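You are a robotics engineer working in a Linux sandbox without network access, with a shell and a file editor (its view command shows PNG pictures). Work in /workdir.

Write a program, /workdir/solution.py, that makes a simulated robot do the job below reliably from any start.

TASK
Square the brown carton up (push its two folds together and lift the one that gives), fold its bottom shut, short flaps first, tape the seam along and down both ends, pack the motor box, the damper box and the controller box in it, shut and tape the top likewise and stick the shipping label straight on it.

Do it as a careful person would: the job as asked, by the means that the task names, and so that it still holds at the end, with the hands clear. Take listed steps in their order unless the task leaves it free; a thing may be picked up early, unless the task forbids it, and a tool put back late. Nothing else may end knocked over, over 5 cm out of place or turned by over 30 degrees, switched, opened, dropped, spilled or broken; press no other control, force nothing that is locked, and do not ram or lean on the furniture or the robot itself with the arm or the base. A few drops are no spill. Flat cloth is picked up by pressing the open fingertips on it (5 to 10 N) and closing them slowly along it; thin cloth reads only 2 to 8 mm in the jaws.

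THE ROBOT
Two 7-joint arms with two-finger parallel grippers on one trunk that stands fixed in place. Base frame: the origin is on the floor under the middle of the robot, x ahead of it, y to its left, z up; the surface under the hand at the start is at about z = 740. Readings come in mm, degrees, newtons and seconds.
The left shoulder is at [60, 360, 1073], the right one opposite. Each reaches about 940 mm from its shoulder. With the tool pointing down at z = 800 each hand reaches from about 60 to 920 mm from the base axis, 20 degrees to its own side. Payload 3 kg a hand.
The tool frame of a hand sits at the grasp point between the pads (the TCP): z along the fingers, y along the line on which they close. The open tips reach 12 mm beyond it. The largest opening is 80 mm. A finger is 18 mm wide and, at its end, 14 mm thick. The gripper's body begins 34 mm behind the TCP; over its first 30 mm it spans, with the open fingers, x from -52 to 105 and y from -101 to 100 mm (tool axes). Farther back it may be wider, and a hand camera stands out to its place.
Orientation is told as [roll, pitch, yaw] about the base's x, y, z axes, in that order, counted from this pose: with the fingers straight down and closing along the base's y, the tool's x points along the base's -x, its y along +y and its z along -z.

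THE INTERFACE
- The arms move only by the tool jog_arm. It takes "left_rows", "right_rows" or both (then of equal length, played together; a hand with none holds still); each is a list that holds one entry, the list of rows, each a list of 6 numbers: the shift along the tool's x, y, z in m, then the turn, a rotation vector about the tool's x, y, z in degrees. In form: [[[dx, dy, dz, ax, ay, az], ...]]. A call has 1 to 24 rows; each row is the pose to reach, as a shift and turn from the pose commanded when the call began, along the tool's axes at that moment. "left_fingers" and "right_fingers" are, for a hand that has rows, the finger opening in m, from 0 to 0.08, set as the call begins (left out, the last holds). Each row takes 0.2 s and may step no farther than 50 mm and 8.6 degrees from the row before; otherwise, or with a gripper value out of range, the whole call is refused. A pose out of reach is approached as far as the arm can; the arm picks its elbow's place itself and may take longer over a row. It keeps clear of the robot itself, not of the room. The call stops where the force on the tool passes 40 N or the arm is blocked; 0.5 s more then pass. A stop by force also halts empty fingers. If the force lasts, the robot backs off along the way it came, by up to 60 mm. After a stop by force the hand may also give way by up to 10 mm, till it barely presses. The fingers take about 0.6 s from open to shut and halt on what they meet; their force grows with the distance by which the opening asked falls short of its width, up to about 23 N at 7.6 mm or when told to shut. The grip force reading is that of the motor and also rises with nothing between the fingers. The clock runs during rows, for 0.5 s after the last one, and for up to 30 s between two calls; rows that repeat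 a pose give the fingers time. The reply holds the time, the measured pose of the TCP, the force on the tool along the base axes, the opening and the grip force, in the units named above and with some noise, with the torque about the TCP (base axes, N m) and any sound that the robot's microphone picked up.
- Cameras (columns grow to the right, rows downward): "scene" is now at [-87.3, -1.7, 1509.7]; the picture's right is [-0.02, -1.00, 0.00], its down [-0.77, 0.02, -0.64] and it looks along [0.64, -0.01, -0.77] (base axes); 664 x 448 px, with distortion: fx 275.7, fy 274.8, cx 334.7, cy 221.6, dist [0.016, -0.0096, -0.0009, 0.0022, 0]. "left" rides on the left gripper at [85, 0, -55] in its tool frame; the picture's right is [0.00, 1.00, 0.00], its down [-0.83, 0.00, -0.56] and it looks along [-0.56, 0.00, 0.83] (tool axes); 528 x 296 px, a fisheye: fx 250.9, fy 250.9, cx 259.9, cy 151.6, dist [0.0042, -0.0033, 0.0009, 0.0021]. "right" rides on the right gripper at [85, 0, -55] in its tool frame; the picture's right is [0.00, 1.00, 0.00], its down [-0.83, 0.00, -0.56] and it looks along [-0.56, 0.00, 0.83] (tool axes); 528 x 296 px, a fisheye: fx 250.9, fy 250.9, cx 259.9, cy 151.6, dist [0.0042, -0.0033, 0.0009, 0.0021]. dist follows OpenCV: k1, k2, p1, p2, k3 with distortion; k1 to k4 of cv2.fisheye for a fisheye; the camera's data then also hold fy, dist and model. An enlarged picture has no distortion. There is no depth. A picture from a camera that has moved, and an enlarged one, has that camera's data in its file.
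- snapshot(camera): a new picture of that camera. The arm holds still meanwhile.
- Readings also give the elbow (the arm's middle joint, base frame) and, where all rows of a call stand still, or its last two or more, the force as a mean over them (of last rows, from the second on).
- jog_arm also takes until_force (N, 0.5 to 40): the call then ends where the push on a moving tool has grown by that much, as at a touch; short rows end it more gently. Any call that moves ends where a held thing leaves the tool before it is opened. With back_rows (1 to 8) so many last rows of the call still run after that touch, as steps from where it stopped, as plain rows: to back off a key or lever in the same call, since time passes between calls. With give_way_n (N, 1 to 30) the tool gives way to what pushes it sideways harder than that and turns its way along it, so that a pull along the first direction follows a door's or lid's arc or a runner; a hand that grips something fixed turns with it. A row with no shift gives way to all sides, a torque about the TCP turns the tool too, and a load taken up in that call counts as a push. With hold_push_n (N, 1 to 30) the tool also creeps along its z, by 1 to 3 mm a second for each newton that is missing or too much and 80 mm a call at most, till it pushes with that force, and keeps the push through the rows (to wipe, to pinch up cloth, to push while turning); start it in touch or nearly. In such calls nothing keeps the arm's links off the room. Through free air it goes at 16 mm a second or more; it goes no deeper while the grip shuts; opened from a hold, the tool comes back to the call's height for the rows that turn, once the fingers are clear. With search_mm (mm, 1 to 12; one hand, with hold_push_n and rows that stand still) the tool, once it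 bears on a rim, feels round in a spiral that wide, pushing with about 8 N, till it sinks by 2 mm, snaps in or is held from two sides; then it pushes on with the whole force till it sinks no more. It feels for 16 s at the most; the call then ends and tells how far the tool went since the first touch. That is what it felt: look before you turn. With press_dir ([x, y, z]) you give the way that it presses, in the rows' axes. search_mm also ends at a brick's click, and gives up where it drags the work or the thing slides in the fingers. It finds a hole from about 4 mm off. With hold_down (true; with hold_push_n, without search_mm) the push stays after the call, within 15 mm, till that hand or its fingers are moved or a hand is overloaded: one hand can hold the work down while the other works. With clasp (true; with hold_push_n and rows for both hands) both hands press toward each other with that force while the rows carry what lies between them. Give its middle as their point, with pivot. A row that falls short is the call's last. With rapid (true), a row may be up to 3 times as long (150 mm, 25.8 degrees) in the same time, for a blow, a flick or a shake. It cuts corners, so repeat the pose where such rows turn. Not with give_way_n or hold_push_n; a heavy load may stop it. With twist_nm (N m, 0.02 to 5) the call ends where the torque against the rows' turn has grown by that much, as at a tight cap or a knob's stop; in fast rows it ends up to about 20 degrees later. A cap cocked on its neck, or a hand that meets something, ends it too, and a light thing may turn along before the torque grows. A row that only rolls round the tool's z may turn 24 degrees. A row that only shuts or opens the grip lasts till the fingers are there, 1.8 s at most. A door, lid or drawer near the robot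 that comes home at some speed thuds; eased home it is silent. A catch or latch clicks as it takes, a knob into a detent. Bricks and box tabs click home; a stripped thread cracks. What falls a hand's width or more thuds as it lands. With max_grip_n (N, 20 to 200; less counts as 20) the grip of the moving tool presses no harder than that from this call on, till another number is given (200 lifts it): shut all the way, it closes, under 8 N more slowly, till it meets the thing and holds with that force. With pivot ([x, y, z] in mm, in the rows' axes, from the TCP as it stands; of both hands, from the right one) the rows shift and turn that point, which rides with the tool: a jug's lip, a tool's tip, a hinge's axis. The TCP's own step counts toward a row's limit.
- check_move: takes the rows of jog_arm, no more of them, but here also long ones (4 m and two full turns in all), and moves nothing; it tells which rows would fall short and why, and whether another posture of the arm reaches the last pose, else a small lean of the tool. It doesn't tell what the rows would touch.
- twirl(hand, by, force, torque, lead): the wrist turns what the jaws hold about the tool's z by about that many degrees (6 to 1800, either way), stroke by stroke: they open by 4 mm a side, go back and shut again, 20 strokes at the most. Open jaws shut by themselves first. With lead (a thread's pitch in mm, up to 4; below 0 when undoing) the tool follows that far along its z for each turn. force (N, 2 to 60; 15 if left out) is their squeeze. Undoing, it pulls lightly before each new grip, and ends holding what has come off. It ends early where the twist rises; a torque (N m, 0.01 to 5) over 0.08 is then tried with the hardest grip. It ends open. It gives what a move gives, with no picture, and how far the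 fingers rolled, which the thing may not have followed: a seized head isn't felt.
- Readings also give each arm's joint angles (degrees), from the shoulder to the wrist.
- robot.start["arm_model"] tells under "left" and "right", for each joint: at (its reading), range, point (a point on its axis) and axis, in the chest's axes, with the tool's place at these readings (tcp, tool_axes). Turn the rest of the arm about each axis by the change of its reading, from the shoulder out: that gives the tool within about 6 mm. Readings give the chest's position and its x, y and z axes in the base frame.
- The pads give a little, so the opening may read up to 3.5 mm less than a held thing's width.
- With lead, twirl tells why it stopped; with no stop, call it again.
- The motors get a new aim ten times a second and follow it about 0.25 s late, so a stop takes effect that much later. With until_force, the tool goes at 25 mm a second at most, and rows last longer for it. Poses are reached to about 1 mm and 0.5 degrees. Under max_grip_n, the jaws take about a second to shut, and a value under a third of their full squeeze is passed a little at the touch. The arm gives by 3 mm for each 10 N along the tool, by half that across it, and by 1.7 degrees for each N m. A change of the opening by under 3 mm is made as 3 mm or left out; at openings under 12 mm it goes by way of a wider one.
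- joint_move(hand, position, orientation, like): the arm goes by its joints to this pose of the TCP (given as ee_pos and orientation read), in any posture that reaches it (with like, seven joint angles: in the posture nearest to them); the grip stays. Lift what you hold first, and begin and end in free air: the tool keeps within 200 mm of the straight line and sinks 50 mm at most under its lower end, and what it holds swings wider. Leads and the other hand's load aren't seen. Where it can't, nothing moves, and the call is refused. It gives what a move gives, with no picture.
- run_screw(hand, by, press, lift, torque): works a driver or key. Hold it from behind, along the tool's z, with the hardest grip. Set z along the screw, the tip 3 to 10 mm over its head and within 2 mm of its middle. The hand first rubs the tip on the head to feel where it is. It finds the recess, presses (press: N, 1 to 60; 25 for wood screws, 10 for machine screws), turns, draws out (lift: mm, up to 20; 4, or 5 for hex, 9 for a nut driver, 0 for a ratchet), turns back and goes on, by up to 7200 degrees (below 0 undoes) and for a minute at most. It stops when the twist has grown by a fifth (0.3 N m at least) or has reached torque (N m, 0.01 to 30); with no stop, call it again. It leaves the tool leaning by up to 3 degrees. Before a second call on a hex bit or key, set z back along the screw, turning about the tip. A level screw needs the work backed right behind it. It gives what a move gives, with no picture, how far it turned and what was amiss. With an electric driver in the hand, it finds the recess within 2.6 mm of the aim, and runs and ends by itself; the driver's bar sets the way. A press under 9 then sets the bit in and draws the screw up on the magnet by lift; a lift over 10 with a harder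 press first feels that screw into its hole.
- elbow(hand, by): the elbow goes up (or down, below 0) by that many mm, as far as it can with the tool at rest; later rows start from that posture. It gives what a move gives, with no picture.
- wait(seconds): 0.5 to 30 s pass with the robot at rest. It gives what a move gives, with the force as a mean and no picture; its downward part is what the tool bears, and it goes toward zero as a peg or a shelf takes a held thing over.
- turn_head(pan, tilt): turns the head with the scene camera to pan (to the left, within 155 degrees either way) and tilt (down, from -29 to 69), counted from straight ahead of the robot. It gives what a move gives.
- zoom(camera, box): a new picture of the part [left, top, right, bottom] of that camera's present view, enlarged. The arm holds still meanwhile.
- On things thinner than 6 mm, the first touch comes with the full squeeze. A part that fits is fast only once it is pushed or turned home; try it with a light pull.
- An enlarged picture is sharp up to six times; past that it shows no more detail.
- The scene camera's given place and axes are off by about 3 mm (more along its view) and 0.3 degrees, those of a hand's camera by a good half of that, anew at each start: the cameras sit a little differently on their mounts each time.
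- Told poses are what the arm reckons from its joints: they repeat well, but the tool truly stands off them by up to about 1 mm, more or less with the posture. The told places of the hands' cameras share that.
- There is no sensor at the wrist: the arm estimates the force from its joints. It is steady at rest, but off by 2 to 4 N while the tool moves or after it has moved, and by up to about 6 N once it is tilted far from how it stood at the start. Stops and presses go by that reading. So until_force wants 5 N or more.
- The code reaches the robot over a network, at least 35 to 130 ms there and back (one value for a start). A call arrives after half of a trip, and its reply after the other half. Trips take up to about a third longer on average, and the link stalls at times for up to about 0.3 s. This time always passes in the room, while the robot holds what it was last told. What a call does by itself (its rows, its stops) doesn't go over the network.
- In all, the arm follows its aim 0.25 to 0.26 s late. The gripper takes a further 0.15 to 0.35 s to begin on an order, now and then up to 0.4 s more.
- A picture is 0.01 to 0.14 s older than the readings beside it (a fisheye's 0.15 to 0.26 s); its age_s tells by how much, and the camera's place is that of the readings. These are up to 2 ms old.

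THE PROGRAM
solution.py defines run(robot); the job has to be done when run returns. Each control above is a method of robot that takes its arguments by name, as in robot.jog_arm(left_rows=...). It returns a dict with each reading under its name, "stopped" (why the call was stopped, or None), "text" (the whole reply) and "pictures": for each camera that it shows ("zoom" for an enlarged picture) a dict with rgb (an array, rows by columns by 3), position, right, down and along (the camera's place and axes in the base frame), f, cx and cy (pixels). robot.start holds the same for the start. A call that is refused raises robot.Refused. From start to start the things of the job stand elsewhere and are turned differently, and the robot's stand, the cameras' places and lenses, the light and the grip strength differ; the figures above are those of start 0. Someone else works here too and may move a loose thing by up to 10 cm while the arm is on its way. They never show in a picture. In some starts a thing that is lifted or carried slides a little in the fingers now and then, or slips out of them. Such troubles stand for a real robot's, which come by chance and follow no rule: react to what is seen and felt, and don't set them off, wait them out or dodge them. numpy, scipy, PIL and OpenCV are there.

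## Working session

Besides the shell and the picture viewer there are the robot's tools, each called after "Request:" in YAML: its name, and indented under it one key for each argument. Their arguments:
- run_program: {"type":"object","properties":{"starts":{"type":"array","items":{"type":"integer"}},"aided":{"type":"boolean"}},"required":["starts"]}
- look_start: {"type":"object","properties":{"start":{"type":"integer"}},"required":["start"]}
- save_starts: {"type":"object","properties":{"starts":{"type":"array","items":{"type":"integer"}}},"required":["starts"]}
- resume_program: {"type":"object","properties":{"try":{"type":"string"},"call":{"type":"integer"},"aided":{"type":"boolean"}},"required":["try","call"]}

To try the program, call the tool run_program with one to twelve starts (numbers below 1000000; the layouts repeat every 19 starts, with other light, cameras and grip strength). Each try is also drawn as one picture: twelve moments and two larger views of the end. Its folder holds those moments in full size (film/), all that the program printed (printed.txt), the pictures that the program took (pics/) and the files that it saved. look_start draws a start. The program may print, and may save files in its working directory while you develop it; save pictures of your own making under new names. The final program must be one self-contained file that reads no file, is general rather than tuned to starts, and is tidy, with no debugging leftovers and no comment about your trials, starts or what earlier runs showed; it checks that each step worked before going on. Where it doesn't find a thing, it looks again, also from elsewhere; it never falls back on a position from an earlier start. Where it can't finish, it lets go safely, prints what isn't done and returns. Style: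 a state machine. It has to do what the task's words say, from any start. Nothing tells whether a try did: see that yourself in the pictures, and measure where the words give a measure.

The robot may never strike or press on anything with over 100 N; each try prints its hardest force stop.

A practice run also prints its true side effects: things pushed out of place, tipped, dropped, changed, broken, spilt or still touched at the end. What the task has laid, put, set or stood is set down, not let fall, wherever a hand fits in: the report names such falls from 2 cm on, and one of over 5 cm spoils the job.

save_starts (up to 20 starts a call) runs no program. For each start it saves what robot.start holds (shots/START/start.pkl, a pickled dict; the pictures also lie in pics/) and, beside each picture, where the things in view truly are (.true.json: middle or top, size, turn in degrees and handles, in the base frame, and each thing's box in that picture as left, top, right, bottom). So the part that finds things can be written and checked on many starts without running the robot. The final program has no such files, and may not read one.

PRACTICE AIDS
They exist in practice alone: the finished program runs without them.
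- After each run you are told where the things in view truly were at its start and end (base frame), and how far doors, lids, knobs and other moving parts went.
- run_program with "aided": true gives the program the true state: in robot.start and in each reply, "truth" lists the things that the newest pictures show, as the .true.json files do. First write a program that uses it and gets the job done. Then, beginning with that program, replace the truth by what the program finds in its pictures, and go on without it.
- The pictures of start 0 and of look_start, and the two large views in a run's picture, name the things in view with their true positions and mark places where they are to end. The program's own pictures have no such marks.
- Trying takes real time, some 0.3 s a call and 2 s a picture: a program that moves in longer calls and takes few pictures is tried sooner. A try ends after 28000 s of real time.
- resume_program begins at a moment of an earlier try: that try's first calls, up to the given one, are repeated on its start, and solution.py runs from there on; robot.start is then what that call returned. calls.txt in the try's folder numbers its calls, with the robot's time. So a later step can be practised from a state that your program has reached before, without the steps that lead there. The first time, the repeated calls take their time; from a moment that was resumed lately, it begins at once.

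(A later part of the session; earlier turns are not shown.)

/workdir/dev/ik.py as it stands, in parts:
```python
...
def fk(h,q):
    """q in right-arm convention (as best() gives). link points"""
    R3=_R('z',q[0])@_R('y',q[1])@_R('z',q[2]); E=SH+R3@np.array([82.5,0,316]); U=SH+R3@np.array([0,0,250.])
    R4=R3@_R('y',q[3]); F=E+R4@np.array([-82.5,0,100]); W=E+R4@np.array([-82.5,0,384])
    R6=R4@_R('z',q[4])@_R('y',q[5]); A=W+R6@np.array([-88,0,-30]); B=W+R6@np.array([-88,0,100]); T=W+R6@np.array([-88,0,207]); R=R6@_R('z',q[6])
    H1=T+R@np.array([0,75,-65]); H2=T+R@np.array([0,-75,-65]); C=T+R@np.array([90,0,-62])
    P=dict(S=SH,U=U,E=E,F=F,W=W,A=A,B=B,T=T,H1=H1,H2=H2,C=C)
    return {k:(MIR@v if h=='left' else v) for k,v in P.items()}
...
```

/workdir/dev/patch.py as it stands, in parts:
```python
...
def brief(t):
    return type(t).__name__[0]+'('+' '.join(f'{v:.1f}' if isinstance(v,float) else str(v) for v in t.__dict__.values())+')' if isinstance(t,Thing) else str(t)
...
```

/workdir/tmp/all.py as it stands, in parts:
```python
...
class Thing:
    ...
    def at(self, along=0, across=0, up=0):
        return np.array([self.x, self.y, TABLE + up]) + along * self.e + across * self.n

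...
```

```bash
cd /workdir && cat dev/patch.py dev/cases.py dev/dry2.py dev/dryall.sh; ls runs | tail -30
```

```text
# ---- development aid (not part of the final program)
import json, pickle, traceback, time, sys
from PIL import Image
np.set_printoptions(suppress=True, precision=1, legacy='1.25')
class Spy:
    def __init__(s, robot):
        s.robot=robot; s.Refused=robot.Refused; s.n=RESUME[0] if RESUME else 0; s.truth={}; s.log=open('moves.txt','w'); s.peak=0
        s.start=dict(robot.start)
        if RESUME:
            if 'left_ee_pos' not in s.start: s.start=dict(s.wait(seconds=0.5))
            s.start['pictures']={c:s.snapshot(camera=c)['pictures'][c] for c in('scene','left','right')}
        s.take(s.start)
    def take(s,r):
        for t in r.get('truth',[]): s.truth[t['name']]=dict(t,n=s.n)
    def __getattr__(s,name):
        def call(**k):
            s.n+=1
            fr=[f for f in traceback.extract_stack() if f.name in Job.__dict__ and f.name!='run' or f.name=='<module>'][-9:]; fr=[fr[0]]+[f for f in fr if f.name!='<module>']; where=' '.join(f'{f.name}:{f.lineno}' for f in fr[1:][:1]+fr[2:][-1:])
            try: r=getattr(s.robot,name)(**k)
            except s.Refused as e:
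                s.log.write(f'{s.n} {name} {where} REFUSED {e}\n'); s.log.flush(); raise
            s.take(r)
            for p in r.get('pictures',{}).values(): p['truth']=r.get('truth'); p['n']=s.n; p['camera_name']=k.get('camera')
            if 'left_ee_pos' in r:
                hs=[h for h in HANDS if h+'_rows' in k or k.get('hand')==h]
                ex=[l for l in r['text'].split('\n') if l and not l.startswith(('clock','left_','right_','chest','head','left joints','right joints','stops so far'))]
                s.log.write(f"{s.n} {r['clock']} {name[:3]} {where} "+' '.join(f"| {h[0]} {np.round(r[h+'_ee_pos']).astype(int).tolist()} F{np.round(r[h+'_wrist_force']).astype(int).tolist()} w{r[h+'_grip_width']:.0f} q{np.round(r[h+'_joint angles']).astype(int).tolist()}".replace(', ',',') for h in hs)+(' !! '+' / '.join(ex) if ex else '')+'\n'); s.log.flush()
                if any('reach' in l for l in ex): print('   reach',s.n,where,ex[0][:170])
            return r
        return call
def true_carton(T,guess):
    c=T['brown carton']; w=T['brown carton back wall']; now=lambda k,d: T[k]['now'] if k in T and T[k]['n']>=c['n']-2 else d
    f=np.array(c['centre']); b=np.array(w['centre']); shear=180-w['now']
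    if c['tilt']<45: return Carton(f[0],f[1],c['yaw'],LYING,shear)
    m=(f+b)/2; st=UPRIGHT if m[2]<820 else ON_END if m[2]<861 else BOTTOM_UP
    ref=guess.yaw if guess and guess.stance!=LYING else -20
    if st==ON_END: yaw=ref+wrap(c['yaw']-90-ref,180); m=m-37*heading(yaw)
    else: yaw=ref+wrap(c['yaw']-ref,180)
    if st==ON_END: return Carton(m[0],m[1],yaw,st,90,90,90,90,90)
    end='top' if st==UPRIGHT else 'bottom'; g=guess if guess and guess.stance==st else Carton(0,0,0,st)
    near,far=('right','left') if st==UPRIGHT else('left','right')
    return Carton(m[0],m[1],yaw,st,shear if st==BOTTOM_UP else 180-shear,now(f'brown carton back {end} flap',g.left),now(f'brown carton front {end} flap',g.right),now(f'brown carton {near} {end} flap',g.near),now(f'brown carton {far} {end} flap',g.far))
def true_thing(T,name,guess=None):
    if name==GUN: t=T['red tape gun']; return Gun(*t['centre'][:2],t['yaw'])
    if name==LABEL: t=T['shipping label']; return Label(*t['centre'][:2],t['yaw']+270,t['centre'][2]-TABLE)
    t=T[name]; yaw=t['yaw']+(90 if name=='damper box' else 0)
    if guess: yaw=guess.yaw+wrap(yaw-guess.yaw,90 if name=='motor box' else 180)
    return Block(*t['centre'][:2],yaw,*BOX_SIZES[name])
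def true_bench(T):
    o=np.array(T['landing cloth']['centre'][:2])-[495,389] if 'landing cloth' in T else np.array([50,-50]); o=np.round(o/50)*50
    t=T.get('carton leaflet') or print('   no leaflet') or dict(centre=[o[0]+835,o[1]-120],yaw=-90)
    return Bench(335+o[0],330+o[1],Block(*t['centre'][:2],t['yaw']+90,193,420,265))
def brief(t):
    return type(t).__name__[0]+'('+' '.join(f'{v:.1f}' if isinstance(v,float) else str(v) for v in t.__dict__.values())+')' if isinstance(t,Thing) else str(t)
def keep(kind,pics,args,true):
    name=f"case_{pics[-1]['n']:03d}_{kind}.pkl"
    pickle.dump(dict(kind=kind,pics=[{k:(cv2.imencode('.png',v)[1] if k=='rgb' else v) for k,v in p.items()} for p in pics],args=repr(args),true=repr(true)),open(name,'wb'))
def instrument(spy):
    G=globals(); init=View.__init__
    def keeping(s,picture,*a,**k): init(s,picture,*a,**k); s.picture=dict(picture,table_tint=s.table_tint,position=s.origin)
    View.__init__=keeping
    def wrapit(fn,true_of=lambda a:None):
        real=G.get(fn)
        if not real: return
        def f(*a):
            isv=lambda x: isinstance(x,View) or isinstance(x,list) and x and isinstance(x[0],View)
            pics=[v.picture for x in a if isv(x) for v in (x if isinstance(x,list) else [x])]; rest=tuple(x for x in a if not isv(x))
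            try: true=true_of(a) if spy.truth else None
            except KeyError as e: true=None
            keep(fn+('_'+a[0][:3] if isinstance(a[0],str) else ''),pics,rest,true)
            t0=time.process_time(); err=None
            try: r=real(*a)
            except Trouble as e: r='FAILED '+str(e); err=e
            spy.log.write(f'    {fn} {a[0] if isinstance(a[0],str) else ""} {brief(r)} {time.process_time()-t0:.1f}s\n'+(f'      true {brief(true)}\n' if true else ''))
            if MODE=='aided' and true and fn in('see','see_carton') and pics[0]['camera_name']!='scene': return true
            if err: raise err
            return r
        G[fn]=f
    T=spy.truth
    fresh=lambda k: T[k]['n']>=spy.n-2 or None
    wrapit('see_bench')
    wrapit('spot',lambda a:true_thing(T,a[0]))
    wrapit('see',lambda a:true_thing(T,a[0],a[2]))
    wrapit('spot_carton',lambda a:true_carton(T,a[2][0]))
    wrapit('see_carton',lambda a:fresh('brown carton') and true_carton(T,a[1][0]))
    for fn in('see_tape','see_packed','see_label','see_held'): wrapit(fn)
FIELDS=('bench','carton','outcome','things','squaring_site','folding_site','taping_site','gun_home','done')
def run(robot):
    spy=Spy(robot); instrument(spy); job=Job(spy); out=open('states.txt','w'); t0=time.time()
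    names=[n for n,f in Job.__dict__.items() if callable(f) and n in STATE_NAMES]
    for n in names:
        def w(f=getattr(job,n),n=n):
            out.write(f"{spy.n} {dict({k:getattr(job,k) for k in FIELDS},state=n,err=job.eyes.scene_error.tolist(),aim={h:(a[0].tolist(),a[1].tolist()) for h,a in job.arms.aim.items()})!r}\n"); out.flush()
            spy.log.write(f'== {n} {spy.n}\n')
            if n in STOP_AT: print('stopping at',n,spy.n); raise SystemExit
            return f()
        w.__name__=n; setattr(job,n,w)
    state=job.survey
    if RESUME:
        d=eval(RESUME[1]); state=getattr(job,d.pop('state')); job.arms.aim={h:(np.array(a[0]),np.array(a[1])) for h,a in d.pop('aim').items()}; job.eyes.scene_error=np.array(d.pop('err')); job.__dict__.update(d)
    if MAX_TROUBLE is not None:
        lg=job.let_go; count=[0]
        def let_go():
            count[0]+=1
            if count[0]>MAX_TROUBLE: print('too much trouble',spy.n); raise SystemExit
            return lg()
        job.let_go=let_go
    try: job.run(state)
    except SystemExit: pass
    json.dump(spy.truth,open('truth.json','w'))
    print('calls',spy.n,'real',round(time.time()-t0))
STATE_NAMES='survey clear_table slide_carton square stand_carton turn_for_short_flaps fold_short_flaps turn_for_long_flaps fold_long_flaps tape roll_over spread_flaps pack raise_flaps lay_label rub_label'.split()
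STOP_AT=(); MAX_TROUBLE=1
import pickle,cv2,glob,sys,numpy as np
sys.path[:0]=['/workdir/dev','/workdir/tmp']
src=''.join(open(f).read() for f in sorted(glob.glob('/workdir/src/*.py')))
open('/workdir/tmp/all.py','w').write(src)
import importlib; S=importlib.import_module('all')
pt=open('/workdir/dev/patch.py').read(); exec(pt[pt.index('def true_carton'):pt.index('def keep')],S.__dict__)
np.set_printoptions(suppress=True, precision=1, legacy='1.25')
def load(f):
    c=pickle.load(open(f,'rb'))
    for p in c['pics']: p['rgb']=cv2.imdecode(p['rgb'],-1)
    c['args']=eval(c['args'],S.__dict__); c['true']=eval(c['true'],S.__dict__); c['f']=f
    return c
def files(pat,runs='*'): return sorted(glob.glob(f'/workdir/runs/{runs}/case_*_{pat}.pkl'))
def montage(ims,out,cols,size=None):
    ims=[cv2.resize(i,size,interpolation=cv2.INTER_AREA) if size else i for i in ims]
    h=max(i.shape[0] for i in ims); w=max(i.shape[1] for i in ims); rows=-(-len(ims)//cols)
    M=np.zeros((rows*h,cols*w,3),np.uint8)
    for k,i in enumerate(ims): M[k//cols*h:k//cols*h+i.shape[0],k%cols*w:k%cols*w+i.shape[1]]=i if i.ndim==3 else i[...,None]
    cv2.imwrite(out,M[...,::-1])
"""dry run of src with a fake robot:  python dev/dry2.py starts..."""
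import warnings; warnings.simplefilter('ignore')
import sys,glob,pickle,time,traceback,numpy as np
sys.path[:0]=['/workdir/dev','/workdir/tmp']
import ik,lays
src=''.join(open(f).read() for f in sorted(glob.glob('/workdir/src/*.py')))
open('/workdir/tmp/all.py','w').write(src)
import importlib; S=importlib.import_module('all')
pt=open('/workdir/dev/patch.py').read(); exec(pt[pt.index('def true_carton'):pt.index('def keep')],S.__dict__)
Rot=S.Rotation
np.set_printoptions(suppress=True, precision=1, legacy='1.25')
V='-v' in sys.argv
class Fake:
    class Refused(Exception): pass
    def __init__(s,start):
        s.start=pickle.load(open(f'/workdir/shots/{start}/start.pkl','rb')); s.n=0; s.rows=0; s.q={}; s.job=None; s.said=set()
        s.P={h:(np.array(s.start[h+'_ee_pos']),Rot.from_euler('xyz',s.start[h+'_orientation'],degrees=True).as_matrix()@S.FINGERS_DOWN) for h in S.HANDS}; s.w={'left':80,'right':80}
    def rd(s):
        r={'clock':0,'stopped':None,'text':'clock\nheard: rip, snap','truth':[],'pictures':s.start['pictures']}
        fr={f.f_code.co_name:f for f,_ in traceback.walk_stack(None)}; F=[0,0,0]
        if 'break_folds' in fr: F=list(14*s.job.carton.e)
        for h,(p,R) in s.P.items():
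            r.update({h+'_ee_pos':list(p),h+'_orientation':list(Rot.from_matrix(R@S.FINGERS_DOWN).as_euler('xyz',degrees=True)),h+'_wrist_force':F,h+'_grip_width':s.w[h]})
        return r
    def where(s):
        fr=[f for f in traceback.extract_stack() if f.name in S.Job.__dict__]; return ' '.join(f'{f.name}:{f.lineno}' for f in (fr[:1]+fr[1:][-1:]))
    def say(s,t):
        if (s.where(),t[:8]) not in s.said: print('   ',s.where(),t); s.said.add((s.where(),t[:8]))
    def jog_arm(s,**k):
        s.n+=1; QS={}
        for h in S.HANDS:
            if h+'_rows' not in k: QS[h]=[ik.best(h,*s.P[h])[1]]*24; continue
            p,R=s.P[h]; ms=[]; cl=[]
            if h+'_fingers' in k:
                s.w[h]=k[h+'_fingers']*1000
                if s.w[h]==0:
                    fr={f.f_code.co_name:f for f,_ in traceback.walk_stack(None)}
                    s.w[h]=fr['take_box'].f_locals['box'].width if 'take_box' in fr else 3 if 'pinch' in fr else 22 if 'tape' in fr or 'take_gun' in fr else 0
            rows=k[h+'_rows'][0]; s.rows+=len(rows)
            for i,r in enumerate(rows):
                q=p+R@np.array(r[:3])*1000; Q=R@Rot.from_rotvec(np.radians(r[3:])).as_matrix()
                if i%2==0 or i==len(rows)-1:
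                    ms.append(ik.best(h,q,Q)); pts=S.hand_points((q,Q),s.w[h])
                    cl.append(min((S.clearance(pts,[t]),n) for n,t in list(s.job.things.items())+[('bench',s.job.bench)]) if s.job.bench else (99,''))
            QS[h]=[m[1] for m in ms]; s.P[h]=(q,Q); i=int(np.argmin([m[0] for m in ms]))
            if ms[i][0]<8: s.say(f'{h} margin {ms[i][0]:.0f} row {i+1}/{len(ms)} {ms[i][1]} sw {ms[i][2]}')
            w=s.where()
            if min(cl)[0]<6 and not any(x in w for x in('take_box','carry','release_box','park','pack','lay_gun','nudge','label')) and not(('tape' in w or 'gun' in w) and min(cl)[1]==S.GUN and h=='right'): s.say(f'{h} clear {min(cl)[0]:.0f} {min(cl)[1]}')
        G=[(ik.gap(a,c),i) for i,(a,c) in enumerate(zip(QS['left'],QS['right'])) if a and c]
        if G and min(G)[0][0]<20 and min(G)[0][1] not in('H1H2','BT'): s.say(f'gap {min(G)}')
        return s.rd()
    def joint_move(s,hand,position,orientation,like=None):
        s.n+=1; s.P[hand]=(np.array(position),Rot.from_euler('xyz',orientation,degrees=True).as_matrix()@S.FINGERS_DOWN)
        Q={h:ik.best(h,*s.P[h]) for h in S.HANDS}
        if Q[hand][0]<8: s.say(f'{hand} JM margin {Q[hand]} {s.P[hand][0]}')
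        elif all(q[1] for q in Q.values()):
            g=ik.gap(Q['left'][1],Q['right'][1])
            if g[0]<40 and g[1]!='BT': s.say(f'JM gap {g} '+str([s.P[h][0].round() for h in S.HANDS]))
        return s.rd()
    def wait(s,**k): s.n+=1; return s.rd()
    def zoom(s,**k): s.n+=1; return {'pictures':{'zoom':s.start['pictures']['scene']}}
import json,os
def truth(n):
    T=lays.T(n)
    f=f'/workdir/tmp/truth{n%19}.json'
    if os.path.exists(f):
        for k,t in json.load(open(f)).items(): T.setdefault(k,t)
    for t in T.values(): t['n']=0
    return T
if __name__=='__main__':
  for n in [int(a) for a in sys.argv[1:] if a[0]!='-']:
    D=eval(open('/workdir/tmp/layouts.txt').read(),S.__dict__)[n]; print('== start',n,'front',round(D['bench'].front),'left',round(D['bench'].left),'leaf',round(D['bench'].leaflet.x),'gun',S.brief(D['things'][S.GUN]),'lab',S.brief(D['things'][S.LABEL]))
    R=Fake(n); job=S.Job(R); R.job=job; S.Eyes.close_up=lambda *a:None
    S.see_bench=lambda p:D['bench']; S.spot=lambda nm,p,b:job.things.get(nm) or D['things'][nm]; S.see=lambda nm,p,e:e
    S.see_tape=lambda *a:True; S.see_packed=lambda *a:1000; S.see_label=lambda v,c:S.stuck_label(c) if nm in('lay_label','rub_label') else None; S.spot_carton=lambda p,b,g:g[0] if g[0].x else D['carton']; S.see_carton=lambda p,e:e[0]
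    state=job.survey
    def carry(name,hand,box,spot,f=job.carry): print(f'    {nm} carry {name[:3]} {hand[0]} {box.x:.0f},{box.y:.0f},{box.yaw:.0f} -> {spot.x:.0f},{spot.y:.0f},{spot.yaw:.0f}'); f(name,hand,box,spot)
    def nudge(name,room,f=job.nudge): b=job.things[name]; f(name,room); print('    nudge',name,(job.things[name].at()-b.at()).round())
    cp=S.__dict__.setdefault('cp0',S.choose_pinch)
    def pin(*a): r=cp(*a); return r
    S.choose_pinch=pin
    job.carry=carry; job.nudge=nudge
    try:
      for i in range(36):
        t=time.process_time(); nm=state.__name__; before=dict(job.things); state(); state=job.next_state()
        if V: print(nm,R.n,R.rows,f'{time.process_time()-t:.1f}s')
        if nm=='survey': print('   ',S.brief(job.carton),'->',*[S.brief(x)[:22] for x in(job.squaring_site,job.folding_site,job.taping_site)],f'{time.process_time()-t:.1f}s', 'ratings',[round(f(x).rating(job.obstacles(*S.BOX_SIZES))) for f,x in((S.squaring_plan,job.squaring_site),(S.folding_plan,job.folding_site),(S.working_plan,job.taping_site))])
        if nm=='slide_carton': print('    slide',S.brief(job.carton))
        if time.process_time()-t>15: print('    slow',nm,round(time.process_time()-t))
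        if not state or (nm=='square' and '-s' in sys.argv): break
    except (S.Trouble,KeyError) as e: print('   TROUBLE',nm,repr(e))
    print('    calls',R.n,'rows',R.rows)
export OMP_NUM_THREADS=1; cd /workdir; python dev/dry2.py >/dev/null
(timeout 560 python dev/dry2.py 0 1 2 3 4 5 6 7 8 9 > tmp/d0.txt 2>&1 & sleep 2; timeout 560 python dev/dry2.py 10 11 12 13 14 15 16 17 18 > tmp/d1.txt 2>&1; wait); cat tmp/d0.txt tmp/d1.txt | grep -v "right clear -[12] tape gun\|ratings\|calls" | sed 's/B(//g; s/== start \([0-9]*\).*/== \1/; s/array//g' | cut -c1-200 > tmp/d.txt
074_start5
075_start5
076_start38
076_start39
076_start41
076_start44
076_start46
076_start50
077_start13
078_start13
079_start13
080_start13
081_start38
081_start39
081_start41
081_start44
081_start46
081_start50
082_start40
082_start42
082_start45
082_start47
082_start48
082_start49
082_start51
082_start52
082_start53
082_start54
082_start55
082_start56
```

```bash
cd /workdir && for r in 082_start42 082_start53; do echo "#### $r"; awk '/^== tape/{p=1} /^== roll_over/{p=0} /^== lay_label/{p=0} p' runs/$r/moves.txt | sed 's/ q\[[^]]*\]//g' | cut -c1-200 | head -75; done
```

```text
#### 082_start42
== tape 135
136 295.6 joi tape:1633 approach:1259 | r [619,-440,1073] F[-1,-1,0] w60
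137 297.2 jog tape:1633 look_down_at:1366 | r [619,-440,918] F[0,0,0] w79
    see tape gun G(650.8 -426.5 10.8) 0.3s
      true G(649.0 -423.0 12.0)
139 301.2 joi tape:1633 approach:1259 | l [509,-129,1078] F[-1,-1,-3] w60
140 302.2 jog tape:1633 use_gun:1654 | l [509,-128,1006] F[0,0,-2] w78
141 305.6 jog tape:1633 use_gun:1655 | l [510,-130,934] F[2,0,11] w77
142 307.0 jog tape:1633 use_gun:1656 | r [621,-450,814] F[0,-1,0] w46
143 309.4 jog tape:1633 use_gun:1657 | r [621,-450,769] F[-1,0,0] w46
144 311.0 jog tape:1633 use_gun:1658 | r [621,-450,769] F[-4,-1,0] w22
      held red tape [-33, 19, 0] yaw 12.0 tilt 0 c [650.0, -425.0, 769.0] z [740.0, 798.0] h [60, 0, 0]
146 316.5 jog tape:1633 use_gun:1662 | r [614,-294,1075] F[3,-1,-4] w22
147 321.3 jog tape:1633 use_gun:1662 | r [735,-28,1128] F[4,0,-3] w22
      held red tape [-32, 17, 3] yaw 110.0 tilt 91 c [749.0, -18.0, 1096.0] z [942.0, 1250.0] h [62, 0, 1]
149 323.8 jog tape:1633 lay_tape:1680 | r [724,-32,1044] F[4,0,-3] w22
      held red tape [-32, 17, 3] yaw 115.0 tilt 91 c [738.0, -22.0, 1012.0] z [857.0, 1166.0] h [61, -1, 0]
151 327.5 jog tape:1633 lay_tape:1681 | r [707,-40,1088] F[7,0,-4] w22 !! heard: rip, rip
      held red tape [-32, 18, 3] yaw 48.0 tilt 91 c [723.0, -30.0, 1057.0] z [900.0, 1214.0] h [61, -2, 1]
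153 330.3 jog tape:1633 lay_tape:1686 | r [693,-45,1104] F[5,1,4] w22 !! heard: rip
      held red tape [-32, 17, 2] yaw 128.0 tilt 91 c [708.0, -36.0, 1072.0] z [917.0, 1226.0] h [61, 0, 1]
155 332.6 jog tape:1633 lay_tape:1687 | r [693,-45,1104] F[4,0,5] w22
      held red tape [-32, 17, 2] yaw 131.0 tilt 91 c [707.0, -36.0, 1072.0] z [917.0, 1226.0] h [61, 0, 1]
157 335.3 jog tape:1633 lay_tape:1688 | r [649,-65,1104] F[6,-1,7] w22 !! heard: rip
      held red tape [-32, 17, 2] yaw 131.0 tilt 91 c [663.0, -56.0, 1072.0] z [917.0, 1226.0] h [61, 0, 1]
159 338.2 jog tape:1633 lay_tape:1689 | l [570,-30,951] F[0,1,-1] w60
160 340.2 jog tape:1633 lay_tape:1691 | l [570,-31,934] F[0,1,16] w60 !! heard: rip
161 345.7 jog tape:1633 lay_tape:1692 | r [519,-124,1097] F[6,-1,8] w22 !! heard: rip, rip
162 351.1 jog tape:1633 lay_tape:1692 | r [395,-180,1060] F[4,0,0] w23 !! heard: rip, rip, rip, rip
163 353.1 jog tape:1633 lay_tape:1692 | r [361,-195,1061] F[4,-1,0] w23
      held red tape [-32, 19, 1] yaw 25.0 tilt 90 c [394.0, -179.0, 1055.0] z [913.0, 1197.0] h [61, -4, 1]
165 356.4 jog tape:1633 lay_tape:1693 | r [352,-200,1044] F[3,-2,-4] w22 !! heard: rip
      held red tape [-32, 17, 1] yaw 24.0 tilt 90 c [384.0, -184.0, 1036.0] z [888.0, 1183.0] h [61, 1, 2]
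167 359.4 jog tape:1633 lay_tape:1695 | r [357,-197,1006] F[1,0,-2] w22 !! heard: rip, rip
      held red tape [-33, 17, 2] yaw 24.0 tilt 90 c [389.0, -181.0, 997.0] z [848.0, 1146.0] h [61, 1, 2]
169 364.9 jog tape:1633 lay_tape:1698 | r [369,-192,1143] F[4,-1,-4] w22 !! heard: snap
170 365.7 jog tape:1633 lay_tape:1698 | r [372,-190,1151] F[3,0,-3] w22
      held red tape [-33, 16, 2] yaw 24.0 tilt 90 c [397.0, -177.0, 1127.0] z [961.0, 1293.0] h [61, 1, 2]
172 368.1 jog tape:1633 use_gun:1665 | l [546,24,1051] F[-1,1,-2] w60
173 369.3 jog tape:1633 lay_gun:1701 | r [372,-190,1210] F[4,0,-3] w22
      held red tape [-33, 17, 1] yaw 24.0 tilt 90 c [398.0, -177.0, 1187.0] z [1021.0, 1352.0] h [60, 1, 2]
175 374.9 jog tape:1633 lay_gun:1702 | r [621,-450,901] F[-1,-1,-4] w22
176 376.3 jog tape:1633 lay_gun:1702 | r [622,-450,787] F[-1,-2,-5] w22
      held red tape [-33, 18, 1] yaw 11.0 tilt 1 c [651.0, -426.0, 786.0] z [754.0, 818.0] h [61, 0, -1]
178 377.9 jog tape:1633 lay_gun:1703 | r [622,-451,769] F[-1,-3,0] w22
      held red tape [-33, 19, 0] yaw 11.0 tilt 0 c [651.0, -426.0, 769.0] z [740.0, 798.0] h [60, 1, 0]
180 380.4 jog tape:1633 lay_gun:1704 | r [622,-451,769] F[0,-2,-2] w50
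181 381.6 jog tape:1633 lay_gun:1705 | r [622,-451,817] F[1,-2,-2] w50
182 383.7 jog tape:1633 rise:1275 | l [545,24,1078] F[0,2,-2] w60 | r [622,-451,1071] F[1,-1,-1] w50
183 385.5 joi tape:1634 view:1308 | l [544,44,1156] F[0,1,-1] w60
184 388.9 joi tape:1634 view:1308 | r [544,-247,1156] F[2,-1,0] w50
    see_carton  C(568.5 -100.0 23.9 bottom up 88.8 86.5 98.0 90 90 False) 0.8s
      true C(568.0 -99.0 25.0 bottom up 87.4 90.3 90.3 93.6 90.4 False)
187 393.2 joi tape:1635 is_taped:1645 | l [390,600,1120] F[1,1,0] w60
188 394.5 joi tape:1635 is_taped:1645 | r [429,-500,1120] F[1,-1,1] w50
    see_tape  True 0.0s
== tape 356
357 740.5 joi tape:1633 approach:1259 | r [622,-450,1012] F[0,0,-2] w60
358 741.9 jog tape:1633 look_down_at:1366 | r [622,-450,918] F[1,-1,0] w80
    see tape gun G(651.3 -428.0 10.8) 0.2s
      true G(651.0 -426.0 11.0)
360 746.0 joi tape:1633 approach:1259 | l [509,-129,1018] F[0,1,-2] w60
361 747.4 jog tape:1633 use_gun:1654 | l [509,-129,932] F[-1,1,-2] w78
362 750.8 jog tape:1633 use_gun:1655 | l [509,-130,860] F[-2,0,12] w77
363 752.0 jog tape:1633 use_gun:1656 | r [622,-452,815] F[0,-1,0] w46
364 754.4 jog tape:1633 use_gun:1657 | r [622,-451,769] F[-1,-2,0] w46
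365 756.0 jog tape:1633 use_gun:1658 | r [622,-452,769] F[-1,0,0] w22
      held red tape [-33, 19, 0] yaw 11.0 tilt 0 c [651.0, -427.0, 769.0] z [740.0, 798.0] h [61, 1, 0]
367 761.6 jog tape:1633 use_gun:1662 | r [614,-295,1026] F[1,-1,-3] w22
368 765.7 jog tape:1633 use_gun:1662 | r [735,-28,1052] F[3,-2,-4] w22
      held red tape [-31, 17, 3] yaw 59.0 tilt 90 c [750.0, -19.0, 1021.0] z [867.0, 1174.0] h [62, 0, 2]
370 767.5 jog tape:1633 lay_tape:1680 | r [723,-32,971] F[4,-2,-2] w22
      held red tape [-32, 18, 2] yaw 114.0 tilt 90 c [738.0, -23.0, 939.0] z [785.0, 1092.0] h [61, 0, 2]
372 771.2 jog tape:1633 lay_tape:1681 | r [706,-41,1014] F[7,2,-3] w22 !! heard: rip, rip
      held red tape [-31, 18, 2] yaw 29.0 tilt 90 c [723.0, -31.0, 984.0] z [827.0, 1140.0] h [62, -2, 1]
#### 082_start53
== tape 148
149 300.4 joi tape:1633 approach:1259 | r [628,-600,1072] F[0,2,0] w60
150 301.9 jog tape:1633 look_down_at:1366 | r [628,-600,918] F[0,-1,-1] w80
    see tape gun G(659.0 -573.3 10.0) 0.3s
      true G(660.0 -573.0 11.0)
152 305.6 joi tape:1633 approach:1259 | l [534,-241,1078] F[-2,2,1] w60
153 307.1 jog tape:1633 use_gun:1654 | l [533,-242,1006] F[0,0,0] w78
154 310.5 jog tape:1633 use_gun:1655 | l [533,-243,934] F[1,1,12] w77
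155 311.8 jog tape:1633 use_gun:1656 | r [629,-596,815] F[2,1,-1] w46
156 314.2 jog tape:1633 use_gun:1657 | r [629,-597,770] F[1,1,0] w46
157 315.8 jog tape:1633 use_gun:1658 | r [629,-596,768] F[0,2,-1] w22
      held red tape [-35, 18, 0] yaw 11.0 tilt 0 c [660.0, -572.0, 769.0] z [740.0, 798.0] h [59, 0, 0]
159 321.3 jog tape:1633 use_gun:1662 | r [610,-430,1075] F[2,1,-6] w22
160 325.5 jog tape:1633 use_gun:1662 | r [765,-154,1127] F[1,0,-6] w22
      held red tape [-35, 17, 1] yaw 107.0 tilt 91 c [780.0, -147.0, 1092.0] z [938.0, 1246.0] h [58, 0, 0]
162 327.3 jog tape:1633 lay_tape:1680 | r [752,-159,1044] F[2,1,-6] w22
      held red tape [-35, 17, 1] yaw 103.0 tilt 91 c [768.0, -152.0, 1009.0] z [855.0, 1163.0] h [59, 0, -1]
164 331.0 jog tape:1633 lay_tape:1681 | r [735,-165,1088] F[6,3,-7] w22 !! heard: rip, rip
      held red tape [-35, 18, 0] yaw 35.0 tilt 91 c [753.0, -159.0, 1054.0] z [897.0, 1210.0] h [59, -1, -1]
166 333.8 jog tape:1633 lay_tape:1686 | r [723,-169,1105] F[7,2,-1] w23 !! heard: rip
      held red tape [-35, 19, 0] yaw 31.0 tilt 91 c [741.0, -162.0, 1071.0] z [913.0, 1230.0] h [58, -2, -1]
168 336.1 jog tape:1633 lay_tape:1687 | r [723,-170,1094] F[6,2,-5] w24 !! heard: rip
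      held red tape [-34, 21, 1] yaw 27.0 tilt 91 c [743.0, -162.0, 1061.0] z [901.0, 1221.0] h [58, -5, 0]
170 338.9 jog tape:1633 lay_tape:1688 | r [677,-187,1094] F[9,3,-6] w29
      held red tape [-31, 29, 0] yaw 21.0 tilt 90 c [705.0, -176.0, 1064.0] z [898.0, 1230.0] h [52, -18, 0]
172 342.0 jog tape:1633 lay_tape:1689 | l [600,-148,951] F[1,1,0] w60 !! heard: snap
173 344.0 jog tape:1633 lay_tape:1691 | l [600,-148,929] F[1,0,6] w60
174 349.4 jog tape:1633 lay_tape:1692 | r [547,-236,1088] F[4,0,-6] w22
175 354.8 jog tape:1633 lay_tape:1692 | r [417,-286,1055] F[1,1,-7] w22 !! heard: rip, snap, thud
176 356.7 jog tape:1633 lay_tape:1692 | r [387,-296,1056] F[2,0,-6] w22
      held red tape [-43, 18, 0] yaw 21.0 tilt 90 c [429.0, -281.0, 1041.0] z [894.0, 1188.0] h [50, 0, 0]
178 359.8 jog tape:1633 lay_tape:1693 | r [378,-301,1040] F[2,1,-6] w22
      held red tape [-44, 17, 1] yaw 21.0 tilt 90 c [419.0, -284.0, 1025.0] z [878.0, 1172.0] h [50, 0, 0]
180 362.8 jog tape:1633 lay_tape:1695 | r [384,-298,1001] F[2,1,-6] w22
      held red tape [-43, 17, 0] yaw 21.0 tilt 90 c [425.0, -283.0, 987.0] z [841.0, 1133.0] h [50, 0, 0]
182 364.9 jog tape:1633 lay_tape:1697 | r [373,-302,1039] F[1,1,-7] w22
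      held red tape [-43, 17, 0] yaw 21.0 tilt 90 c [414.0, -286.0, 1025.0] z [879.0, 1171.0] h [50, 0, -1]
184 368.5 jog tape:1633 lay_tape:1695 | r [388,-296,1002] F[2,0,-6] w22
      held red tape [-43, 18, -1] yaw 21.0 tilt 90 c [430.0, -281.0, 988.0] z [841.0, 1134.0] h [49, 0, 0]
186 370.6 jog tape:1633 lay_tape:1697 | r [373,-302,1040] F[1,1,-7] w22
      held red tape [-44, 17, 0] yaw 21.0 tilt 90 c [415.0, -286.0, 1025.0] z [879.0, 1172.0] h [51, 0, 0]
188 376.2 jog tape:1633 lay_tape:1698 | r [389,-296,1130] F[1,0,-6] w22
189 377.2 jog tape:1633 lay_tape:1698 | r [395,-293,1143] F[1,0,-7] w22
      held red tape [-44, 17, -1] yaw 21.0 tilt 90 c [427.0, -282.0, 1111.0] z [946.0, 1277.0] h [51, 0, 0]
191 379.6 jog tape:1633 use_gun:1665 | l [578,-92,1051] F[1,1,0] w60
192 380.8 jog tape:1633 lay_gun:1701 | r [395,-294,1203] F[1,0,-8] w22
      held red tape [-43, 17, 0] yaw 21.0 tilt 90 c [427.0, -282.0, 1171.0] z [1005.0, 1336.0] h [50, 0, 1]
194 386.6 jog tape:1633 lay_gun:1702 | r [629,-596,902] F[-1,1,-5] w22
195 388.1 jog tape:1633 lay_gun:1702 | r [629,-596,788] F[-1,1,-5] w22
      held red tape [-43, 18, 0] yaw 10.0 tilt 0 c [668.0, -571.0, 787.0] z [757.0, 817.0] h [50, 1, 0]
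197 389.6 jog tape:1633 lay_gun:1703 | r [629,-597,769] F[-1,1,-5] w22
      held red tape [-44, 18, 0] yaw 10.0 tilt 0 c [669.0, -572.0, 769.0] z [740.0, 798.0] h [50, 1, 0]
199 391.4 jog tape:1633 lay_gun:1704 | r [629,-597,769] F[-1,1,-2] w50
200 392.6 jog tape:1633 lay_gun:1705 | r [629,-597,818] F[0,1,-2] w50
201 394.6 jog tape:1633 rise:1275 | l [579,-91,1079] F[1,0,0] w60 | r [629,-596,1072] F[1,0,-2] w50
202 397.4 joi tape:1634 view:1308 | l [569,-73,1156] F[1,0,0] w60
203 399.6 joi tape:1634 view:1308 | r [568,-364,1155] F[-1,1,-1] w50
    see_carton  FAILED the carton is not to be seen 2.6s
      true C(163.5 -332.0 57.0 upright 92.6 0 0 0 0 False)
206 404.8 joi let_go:1930 let_go:1293 | l [389,601,1120] F[0,2,-1] w60
207 407.1 joi let_go:1930 let_go:1293 | r [430,-499,1120] F[0,2,-1] w50
== survey 207
    spot_carton  FAILED the carton is not to be seen 0.0s
      true C(163.5 -332.0 57.0 upright 92.6 0 0 0 0 False)
    spot tape gun G(667.8 -574.8 8.8) 1.0s
      true G(669.0 -572.0 10.0)
    spot shipping label L(768.2 58.5 185.0 75) 0.2s
      true L(767.0 56.0 185.0 75.0)
    spot motor box B(499.2 -452.7 0 56 56 50 0) 0.2s
      true B(500.0 -448.0 -90.0 56 56 50 0)
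    spot damper box B(478.1 154.5 -90.0 70 45 35 0) 0.3s
      true B(485.0 152.0 90.0 70 45 35 0)
    spot controller box B(617.6 106.9 40.0 90 52 30 0) 0.4s
      true B(621.0 108.0 -135.0 90 52 30 0)
209 412.3 joi survey:1463 view:1308 | l [598,221,1134] F[0,2,0] w60
```

```bash
cd /workdir && grep -h "leant\|lean" runs/082*/moves.txt | cut -c1-330; ls runs/082_start48 runs/082_start48/film | head -80; grep -h "held red" runs/082*/moves.txt | grep "tilt 0" | awk '{print $4}' | sort | uniq -c
```

```text
264 517.0 jog pack:1745 take_box:1381 | r [799,-378,784] F[-2,1,1] w80 q[13,60,-13,71,-23,56,-69] !! the right forearm leant on something, up to 12 N
265 519.0 jog pack:1745 take_box:1382 | r [798,-377,783] F[-2,3,2] w56 q[13,60,-13,71,-23,56,-69] !! the right forearm leant on something, up to 6 N
208 408.5 jog pack:1754 | r [568,-313,806] F[0,1,-3] w56 q[37,27,-26,131,-36,32,-52] !! the right forearm leant on something, up to 44 N / hardest press of base, trunk or arm so far: 43 N / stopped in row 13 (right hand): the arm was blocked (forearm on something outside); the commanded pose is now the measured one
251 483.5 jog pack:1754 | r [558,-232,794] F[2,-2,4] w56 q[54,32,-33,128,-21,34,-55] !! the right forearm leant on something, up to 40 N / hardest press of base, trunk or arm so far: 39 N
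253 484.9 jog pack:1755 release_box:1387 | r [558,-231,793] F[-1,0,2] w69 q[54,33,-33,128,-21,34,-55] !! the right forearm leant on something, up to 45 N / hardest press of base, trunk or arm so far: 45 N
254 486.0 jog pack:1755 release_box:1388 | r [555,-236,808] F[1,0,1] w69 q[55,30,-34,129,-22,36,-55] !! the right forearm leant on something, up to 41 N / hardest press of base, trunk or arm so far: 45 N
runs/082_start48:
calls.txt
case_003_see_bench.pkl
case_003_spot_carton.pkl
case_003_spot_con.pkl
case_003_spot_dam.pkl
case_003_spot_mot.pkl
case_003_spot_shi.pkl
case_003_spot_tap.pkl
case_007_see_carton.pkl
case_010_see_bench.pkl
case_010_spot_carton.pkl
case_010_spot_con.pkl
case_010_spot_dam.pkl
case_010_spot_mot.pkl
case_010_spot_shi.pkl
case_010_spot_tap.pkl
case_031_see_carton.pkl
case_051_see_carton.pkl
case_069_see_carton.pkl
case_081_see_carton.pkl
case_094_see_carton.pkl
case_105_see_carton.pkl
case_108_see_tap.pkl
case_156_see_carton.pkl
case_156_see_tape.pkl
case_172_see_carton.pkl
case_185_see_carton.pkl
case_195_see_carton.pkl
case_199_see_mot.pkl
case_212_spot_carton.pkl
case_212_spot_con.pkl
case_212_spot_dam.pkl
case_212_spot_mot.pkl
case_212_spot_shi.pkl
case_212_spot_tap.pkl
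case_214_spot_mot.pkl
case_217_spot_mot.pkl
case_220_spot_mot.pkl
case_225_see_carton.pkl
case_228_spot_carton.pkl
case_228_spot_con.pkl
case_228_spot_dam.pkl
case_228_spot_mot.pkl
case_228_spot_shi.pkl
case_228_spot_tap.pkl
case_230_spot_mot.pkl
case_233_spot_mot.pkl
case_236_spot_mot.pkl
case_241_see_carton.pkl
case_244_spot_carton.pkl
case_244_spot_con.pkl
case_244_spot_dam.pkl
case_244_spot_mot.pkl
case_244_spot_shi.pkl
case_244_spot_tap.pkl
case_246_spot_mot.pkl
case_249_spot_mot.pkl
case_252_spot_mot.pkl
case_257_see_carton.pkl
film
film.png
moves.txt
pics
printed.txt
solution.py
states.txt
truth.json

runs/082_start48/film:
00_0s.png
01_38s.png
02_55s.png
03_81s.png
04_112s.png
05_134s.png
06_171s.png
07_206s.png
08_263s.png
09_335s.png
      2 [-30,
      4 [-31,
      9 [-32,
     15 [-33,
      9 [-34,
      4 [-35,
      1 [-38,
      1 [-43,
      1 [-44,
      1 [122,
      1 [123,
```

```bash
cd /workdir && for r in runs/082*; do echo "## $r"; grep -A22 "^== pack" $r/moves.txt | grep "pack:.* pack:\|pack:[0-9]* *|" | grep -v "^--" | awk '{print $1,$4,$7,$8,$10}' | head -5; done 2>&1 | head -90; cat dev/ik.py | head -60
```

```text
## runs/082_start40
274 pack:1744 [390,600,1119] F[-1,0,0] q[-19,-28,-15,138,-7,68,-60]
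294 pack:1744 [390,600,1120] F[0,-1,-2] q[-19,-28,-15,138,-7,68,-60]
## runs/082_start42
226 pack:1744 [390,600,1120] F[1,0,-1] q[-19,-27,-15,138,-7,69,-60]
234 pack:1751 [576,-224,985] F[-1,0,-3] q[-11,21,35,106,-26,85,-21]
235 pack:1751 [572,-100,984] F[0,-1,-4] q[-3,24,43,106,-41,79,-40]
237 pack:1753 [576,-133,858] F[0,0,-2] q[-3,34,38,112,-52,68,-33]
239 pack:1754 [576,-134,788] F[-1,-1,-3] q[0,42,33,110,-57,64,-28]
## runs/082_start45
## runs/082_start47
259 pack:1744 [390,600,1120] F[2,-1,0] q[-19,-28,-15,138,-7,69,-60]
267 pack:1751 [570,-122,984] F[-2,1,-1] q[37,15,-4,111,-28,70,-51]
269 pack:1753 [575,-155,858] F[-4,2,0] q[36,26,-8,117,-31,53,-46]
271 pack:1754 [575,-155,788] F[-2,2,-1] q[36,34,-8,115,-33,47,-43]
275 pack:1756 [570,-122,984] F[-3,0,0] q[37,15,-4,112,-28,69,-51]
## runs/082_start48
196 pack:1744 [391,599,1120] F[0,0,0] q[-19,-27,-15,138,-7,69,-60]
204 pack:1751 [560,-282,985] F[0,2,0] q[38,3,-21,130,-34,58,-59]
206 pack:1753 [565,-316,858] F[-1,0,0] q[39,19,-27,133,-36,39,-56]
208 pack:1754 [568,-313,806] F[0,1,-3] q[37,27,-26,131,-36,32,-52]
## runs/082_start49
190 pack:1744 [390,599,1120] F[-1,-2,-2] q[-19,-27,-15,138,-7,69,-60]
198 pack:1751 [597,-280,985] F[1,0,-3] q[3,8,14,122,-37,60,-59]
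200 pack:1753 [601,-314,859] F[-1,-1,-4] q[2,22,10,124,-48,48,-50]
202 pack:1754 [601,-313,788] F[1,-1,-2] q[2,31,8,122,-55,43,-42]
206 pack:1756 [596,-280,985] F[1,-1,-2] q[2,8,15,122,-37,60,-59]
## runs/082_start51
## runs/082_start52
286 pack:1744 [391,599,1120] F[1,2,0] q[-19,-28,-15,138,-7,69,-60]
294 pack:1751 [630,-278,985] F[1,-2,-2] q[-35,25,57,112,-52,75,-48]
296 pack:1753 [632,-311,858] F[0,-1,-2] q[-32,37,48,115,-65,66,-40]
298 pack:1754 [632,-311,788] F[0,-1,-2] q[-28,45,42,112,-72,64,-35]
302 pack:1756 [630,-277,985] F[0,-2,1] q[-35,24,57,112,-51,74,-49]
## runs/082_start53
## runs/082_start54
239 pack:1744 [391,599,1120] F[2,0,-2] q[-19,-28,-15,138,-7,69,-60]
247 pack:1751 [550,-202,985] F[-2,0,2] q[59,7,-34,125,-28,62,-56]
249 pack:1753 [555,-236,858] F[2,1,1] q[56,22,-35,130,-25,42,-56]
251 pack:1754 [558,-232,794] F[2,-2,4] q[54,32,-33,128,-21,34,-55]
255 pack:1756 [550,-202,985] F[1,0,0] q[60,7,-34,125,-28,62,-56]
## runs/082_start55
301 pack:1744 [389,600,1120] F[0,0,-2] q[-19,-28,-15,138,-7,69,-60]
309 pack:1751 [527,-275,985] F[1,0,-4] q[16,-2,3,135,-35,58,-57]
311 pack:1753 [532,-308,858] F[-1,0,-2] q[13,13,0,137,-47,43,-46]
313 pack:1754 [532,-308,788] F[0,0,-2] q[14,24,-2,134,-54,37,-38]
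317 pack:1756 [528,-274,985] F[0,1,-2] q[15,-2,4,135,-35,58,-57]
## runs/082_start56
import numpy as np
LIM=np.array([[-164,164],[-99,99],[-164,164],[6,174],[-164,164],[-33,179],[-209,119.]])
def Rz(a):
    c,s,o=np.cos(a),np.sin(a),np.zeros_like(a); return np.moveaxis(np.array([[c,-s,o],[s,c,o],[o,o,o+1]]),[0,1],[-2,-1])
def Ry(a):
    c,s,o=np.cos(a),np.sin(a),np.zeros_like(a); return np.moveaxis(np.array([[c,o,s],[o,o+1,o],[-s,o,c]]),[0,1],[-2,-1])
MIR=np.diag([1,-1,1.]); SH=np.array([60,-360,1073.])
def wrap(a): return (a+np.pi)%(2*np.pi)-np.pi
def sols(h,p,R,dq=1.5):
    if h=='left': p=MIR@p; R=MIR@R@MIR
    q7=np.radians(np.arange(-209,119,dq)); R6=R@Rz(-q7); W=p-R6@np.array([-88,0,207.]); D=SH-W; d=np.linalg.norm(D,axis=1)
    a,b=np.hypot(82.5,316),np.hypot(82.5,384)
    with np.errstate(invalid='ignore'):
        q4=np.arccos((d*d-a*a-b*b)/(2*a*b))+np.arctan2(82.5,316)+np.arctan2(82.5,384)
        s4=Ry(-q4)@np.array([-82.5,0,-316])-np.array([-82.5,0,384]); s6=np.einsum('nji,nj->ni',R6,D)
        out=[]
        for sg in (1,-1):
            q6=wrap(np.arctan2(-s6[:,0],s6[:,2])+sg*np.arccos(s4[:,2]/np.hypot(s6[:,0],s6[:,2])))
            t=np.einsum('nij,nj->ni',Ry(q6),s6); q5=wrap(np.arctan2(s4[:,1],s4[:,0])-np.arctan2(t[:,1],t[:,0]))
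            R3=R6@Ry(-q6)@Rz(-q5)@Ry(-q4); E=SH+R3@np.array([82.5,0,316])
            for s2 in (1,-1):
                q2=s2*np.arccos(R3[:,2,2]); q1=np.arctan2(s2*R3[:,1,2],s2*R3[:,0,2]); q3=np.arctan2(s2*R3[:,2,1],-s2*R3[:,2,0])
                out.append(np.column_stack([np.degrees(np.column_stack([q1,q2,q3,q4,q5,q6,q7])),E,W]))
    o=np.vstack(out); o=o[~np.isnan(o).any(1)]
    m=np.minimum(o[:,:7]-LIM[:,0],LIM[:,1]-o[:,:7]); m[:,3]=np.minimum(m[:,3],(o[:,3]-27)*.7)
    ax=o[:,10:13]-SH; ax/=np.linalg.norm(ax,axis=1)[:,None]; e=o[:,7:10]-SH; e-=ax*(e*ax).sum(1)[:,None]
    up=np.array([0,0,1.])-ax*ax[:,2:3]; side=np.cross(ax,up); sw=np.degrees(np.arctan2((e*side).sum(1),(e*up).sum(1)))
    return o,m.min(1),sw   # sw>0: elbow outward
def best(h,p,R,swr=(-35,70),j5=156):
    o,m,sw=sols(h,np.array(p,float),R)
    if not len(o): return -99,None,None
    k=(sw>swr[0])&(sw<swr[1])&(np.abs(o[:,4])<j5)&(np.abs(o[:,0])<110)
    if not k.any(): return -98,None,None
    sc=np.where(k,np.minimum(m,40)-0.1*np.abs(sw),-999); i=sc.argmax()
    return m[i],np.round(o[i,:7]).astype(int).tolist(),round(sw[i])
def rep(h,W,tag='',v=False):
    r=[best(h,*w) for w in W]
    print(tag,h[0],' '.join(f'{x[0]:.0f}/{x[2]}' for x in r))
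    if v:
        for x in r: print('      ',x[1])
def _R(ax,a):
    a=np.radians(np.array([a],float)); return (Rz(a) if ax=='z' else Ry(a))[0]
def fk(h,q):
    """q in right-arm convention (as best() gives). link points"""
    R3=_R('z',q[0])@_R('y',q[1])@_R('z',q[2]); E=SH+R3@np.array([82.5,0,316]); U=SH+R3@np.array([0,0,250.])
    R4=R3@_R('y',q[3]); F=E+R4@np.array([-82.5,0,100]); W=E+R4@np.array([-82.5,0,384])
    R6=R4@_R('z',q[4])@_R('y',q[5]); A=W+R6@np.array([-88,0,-30]); B=W+R6@np.array([-88,0,100]); T=W+R6@np.array([-88,0,207]); R=R6@_R('z',q[6])
    H1=T+R@np.array([0,75,-65]); H2=T+R@np.array([0,-75,-65]); C=T+R@np.array([90,0,-62])
    P=dict(S=SH,U=U,E=E,F=F,W=W,A=A,B=B,T=T,H1=H1,H2=H2,C=C)
    return {k:(MIR@v if h=='left' else v) for k,v in P.items()}
CAPS=[('S','U',65),('U','E',65),('E','F',65),('F','W',60),('W','A',50),('A','B',48),('H1','H2',33),('B','T',15),('B','C',18)]
def segd(a,b,c,d):
    t=np.linspace(0,1,12)[:,None]; return np.linalg.norm((a+(b-a)*t)[:,None]-(c+(d-c)*t)[None],axis=2).min()
def gap(ql,qr):
    L,R=fk('left',ql),fk('right',qr)
    return min((round(segd(L[a],L[b],R[c],R[d])-r-s),a+b,c+d) for a,b,r in CAPS for c,d,s in CAPS)
def mirq(q): return [-q[0],q[1],-q[2],q[3],-q[4],q[5],-q[6]]
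```

```bash
cd /workdir && cat > tmp/fa.py <<'E'
import sys; sys.path[:0]=['dev','tmp']
import cases; from all import *
import ik,re
for run,n,q in (('082_start48',208,[37,27,-26,131,-36,32,-52]),('082_start54',251,[54,32,-33,128,-21,34,-55]),('082_start55',313,[14,24,-2,134,-54,37,-38]),('082_start49',202,[2,31,8,122,-55,43,-42]),('082_start47',271,[36,34,-8,115,-33,47,-43])):
    st=[l for l in open(f'runs/{run}/states.txt') if int(l.split()[0])<n][-1]; d=eval(st.split(' ',1)[1]); c=d['carton']
    P=ik.fk('right',q); print(run,cases.S.brief(c),cases.S.brief(d['bench'].leaflet),d['bench'].front)
    print('   ',{k:((v-c.at())@np.array([c.e,c.n,Z]).T).round().tolist() for k,v in P.items() if k in 'E F W A B T'.split()})
E
python tmp/fa.py; grep -l "take_box:1381 | r \[799" runs/082*/moves.txt
```

```text
082_start48 C(560.2 -281.9 7.6 upright 91.8 -40.5 -40.0 0 0 False) B(812.9 -207.6 2.0 0 506.9 265 0) 335.6042153448103
    {'E': [-306.0, 60.0, 581.0], 'F': [-189.0, 61.0, 525.0], 'W': [-67.0, 22.0, 272.0], 'A': [3.0, 83.0, 272.0], 'B': [4.0, 19.0, 159.0], 'T': [5.0, -34.0, 66.0]}
082_start54 C(550.2 -201.9 8.4 upright 92.0 -38.5 -39 0 0 False) B(863.8 -236.5 1.0 0 436.7 265 0) 385.924912934525
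    {'E': [-318.0, 45.0, 564.0], 'F': [-202.0, 63.0, 510.0], 'W': [-68.0, 25.0, 262.0], 'A': [5.0, 83.0, 264.0], 'B': [6.0, 19.0, 151.0], 'T': [7.0, -33.0, 58.0]}
082_start55 C(527.7 -274.4 8.0 upright 91.8 -40.0 -41.0 0 0 False) B(743.5 -315.5 0.0 0 420 265 0) 284.54848278972725
    {'E': [-272.0, -1.0, 588.0], 'F': [-158.0, 6.0, 526.0], 'W': [-52.0, 10.0, 263.0], 'A': [2.0, 86.0, 255.0], 'B': [3.0, 21.0, 142.0], 'T': [4.0, -33.0, 49.0]}
082_start49 C(596.5 -279.6 8.0 upright 92.5 -37.5 -38.5 0 0 False) B(896.8 -252.2 -7.0 0 420 265 0) 434.17103417286097
    {'E': [-310.0, -18.0, 562.0], 'F': [-191.0, -12.0, 511.0], 'W': [-61.0, 8.0, 259.0], 'A': [-1.0, 79.0, 252.0], 'B': [-2.0, 14.0, 140.0], 'T': [-3.0, -39.0, 47.0]}
082_start47 C(569.9 -121.5 7.2 upright 92.2 -41.0 -41.0 0 0 False) B(857.7 -153.0 5.0 0 420 265 0) 385.2967624442686
    {'E': [-316.0, -65.0, 549.0], 'F': [-201.0, -22.0, 507.0], 'W': [-58.0, 16.0, 265.0], 'A': [1.0, 88.0, 259.0], 'B': [3.0, 23.0, 147.0], 'T': [5.0, -30.0, 54.0]}
runs/082_start47/moves.txt
```

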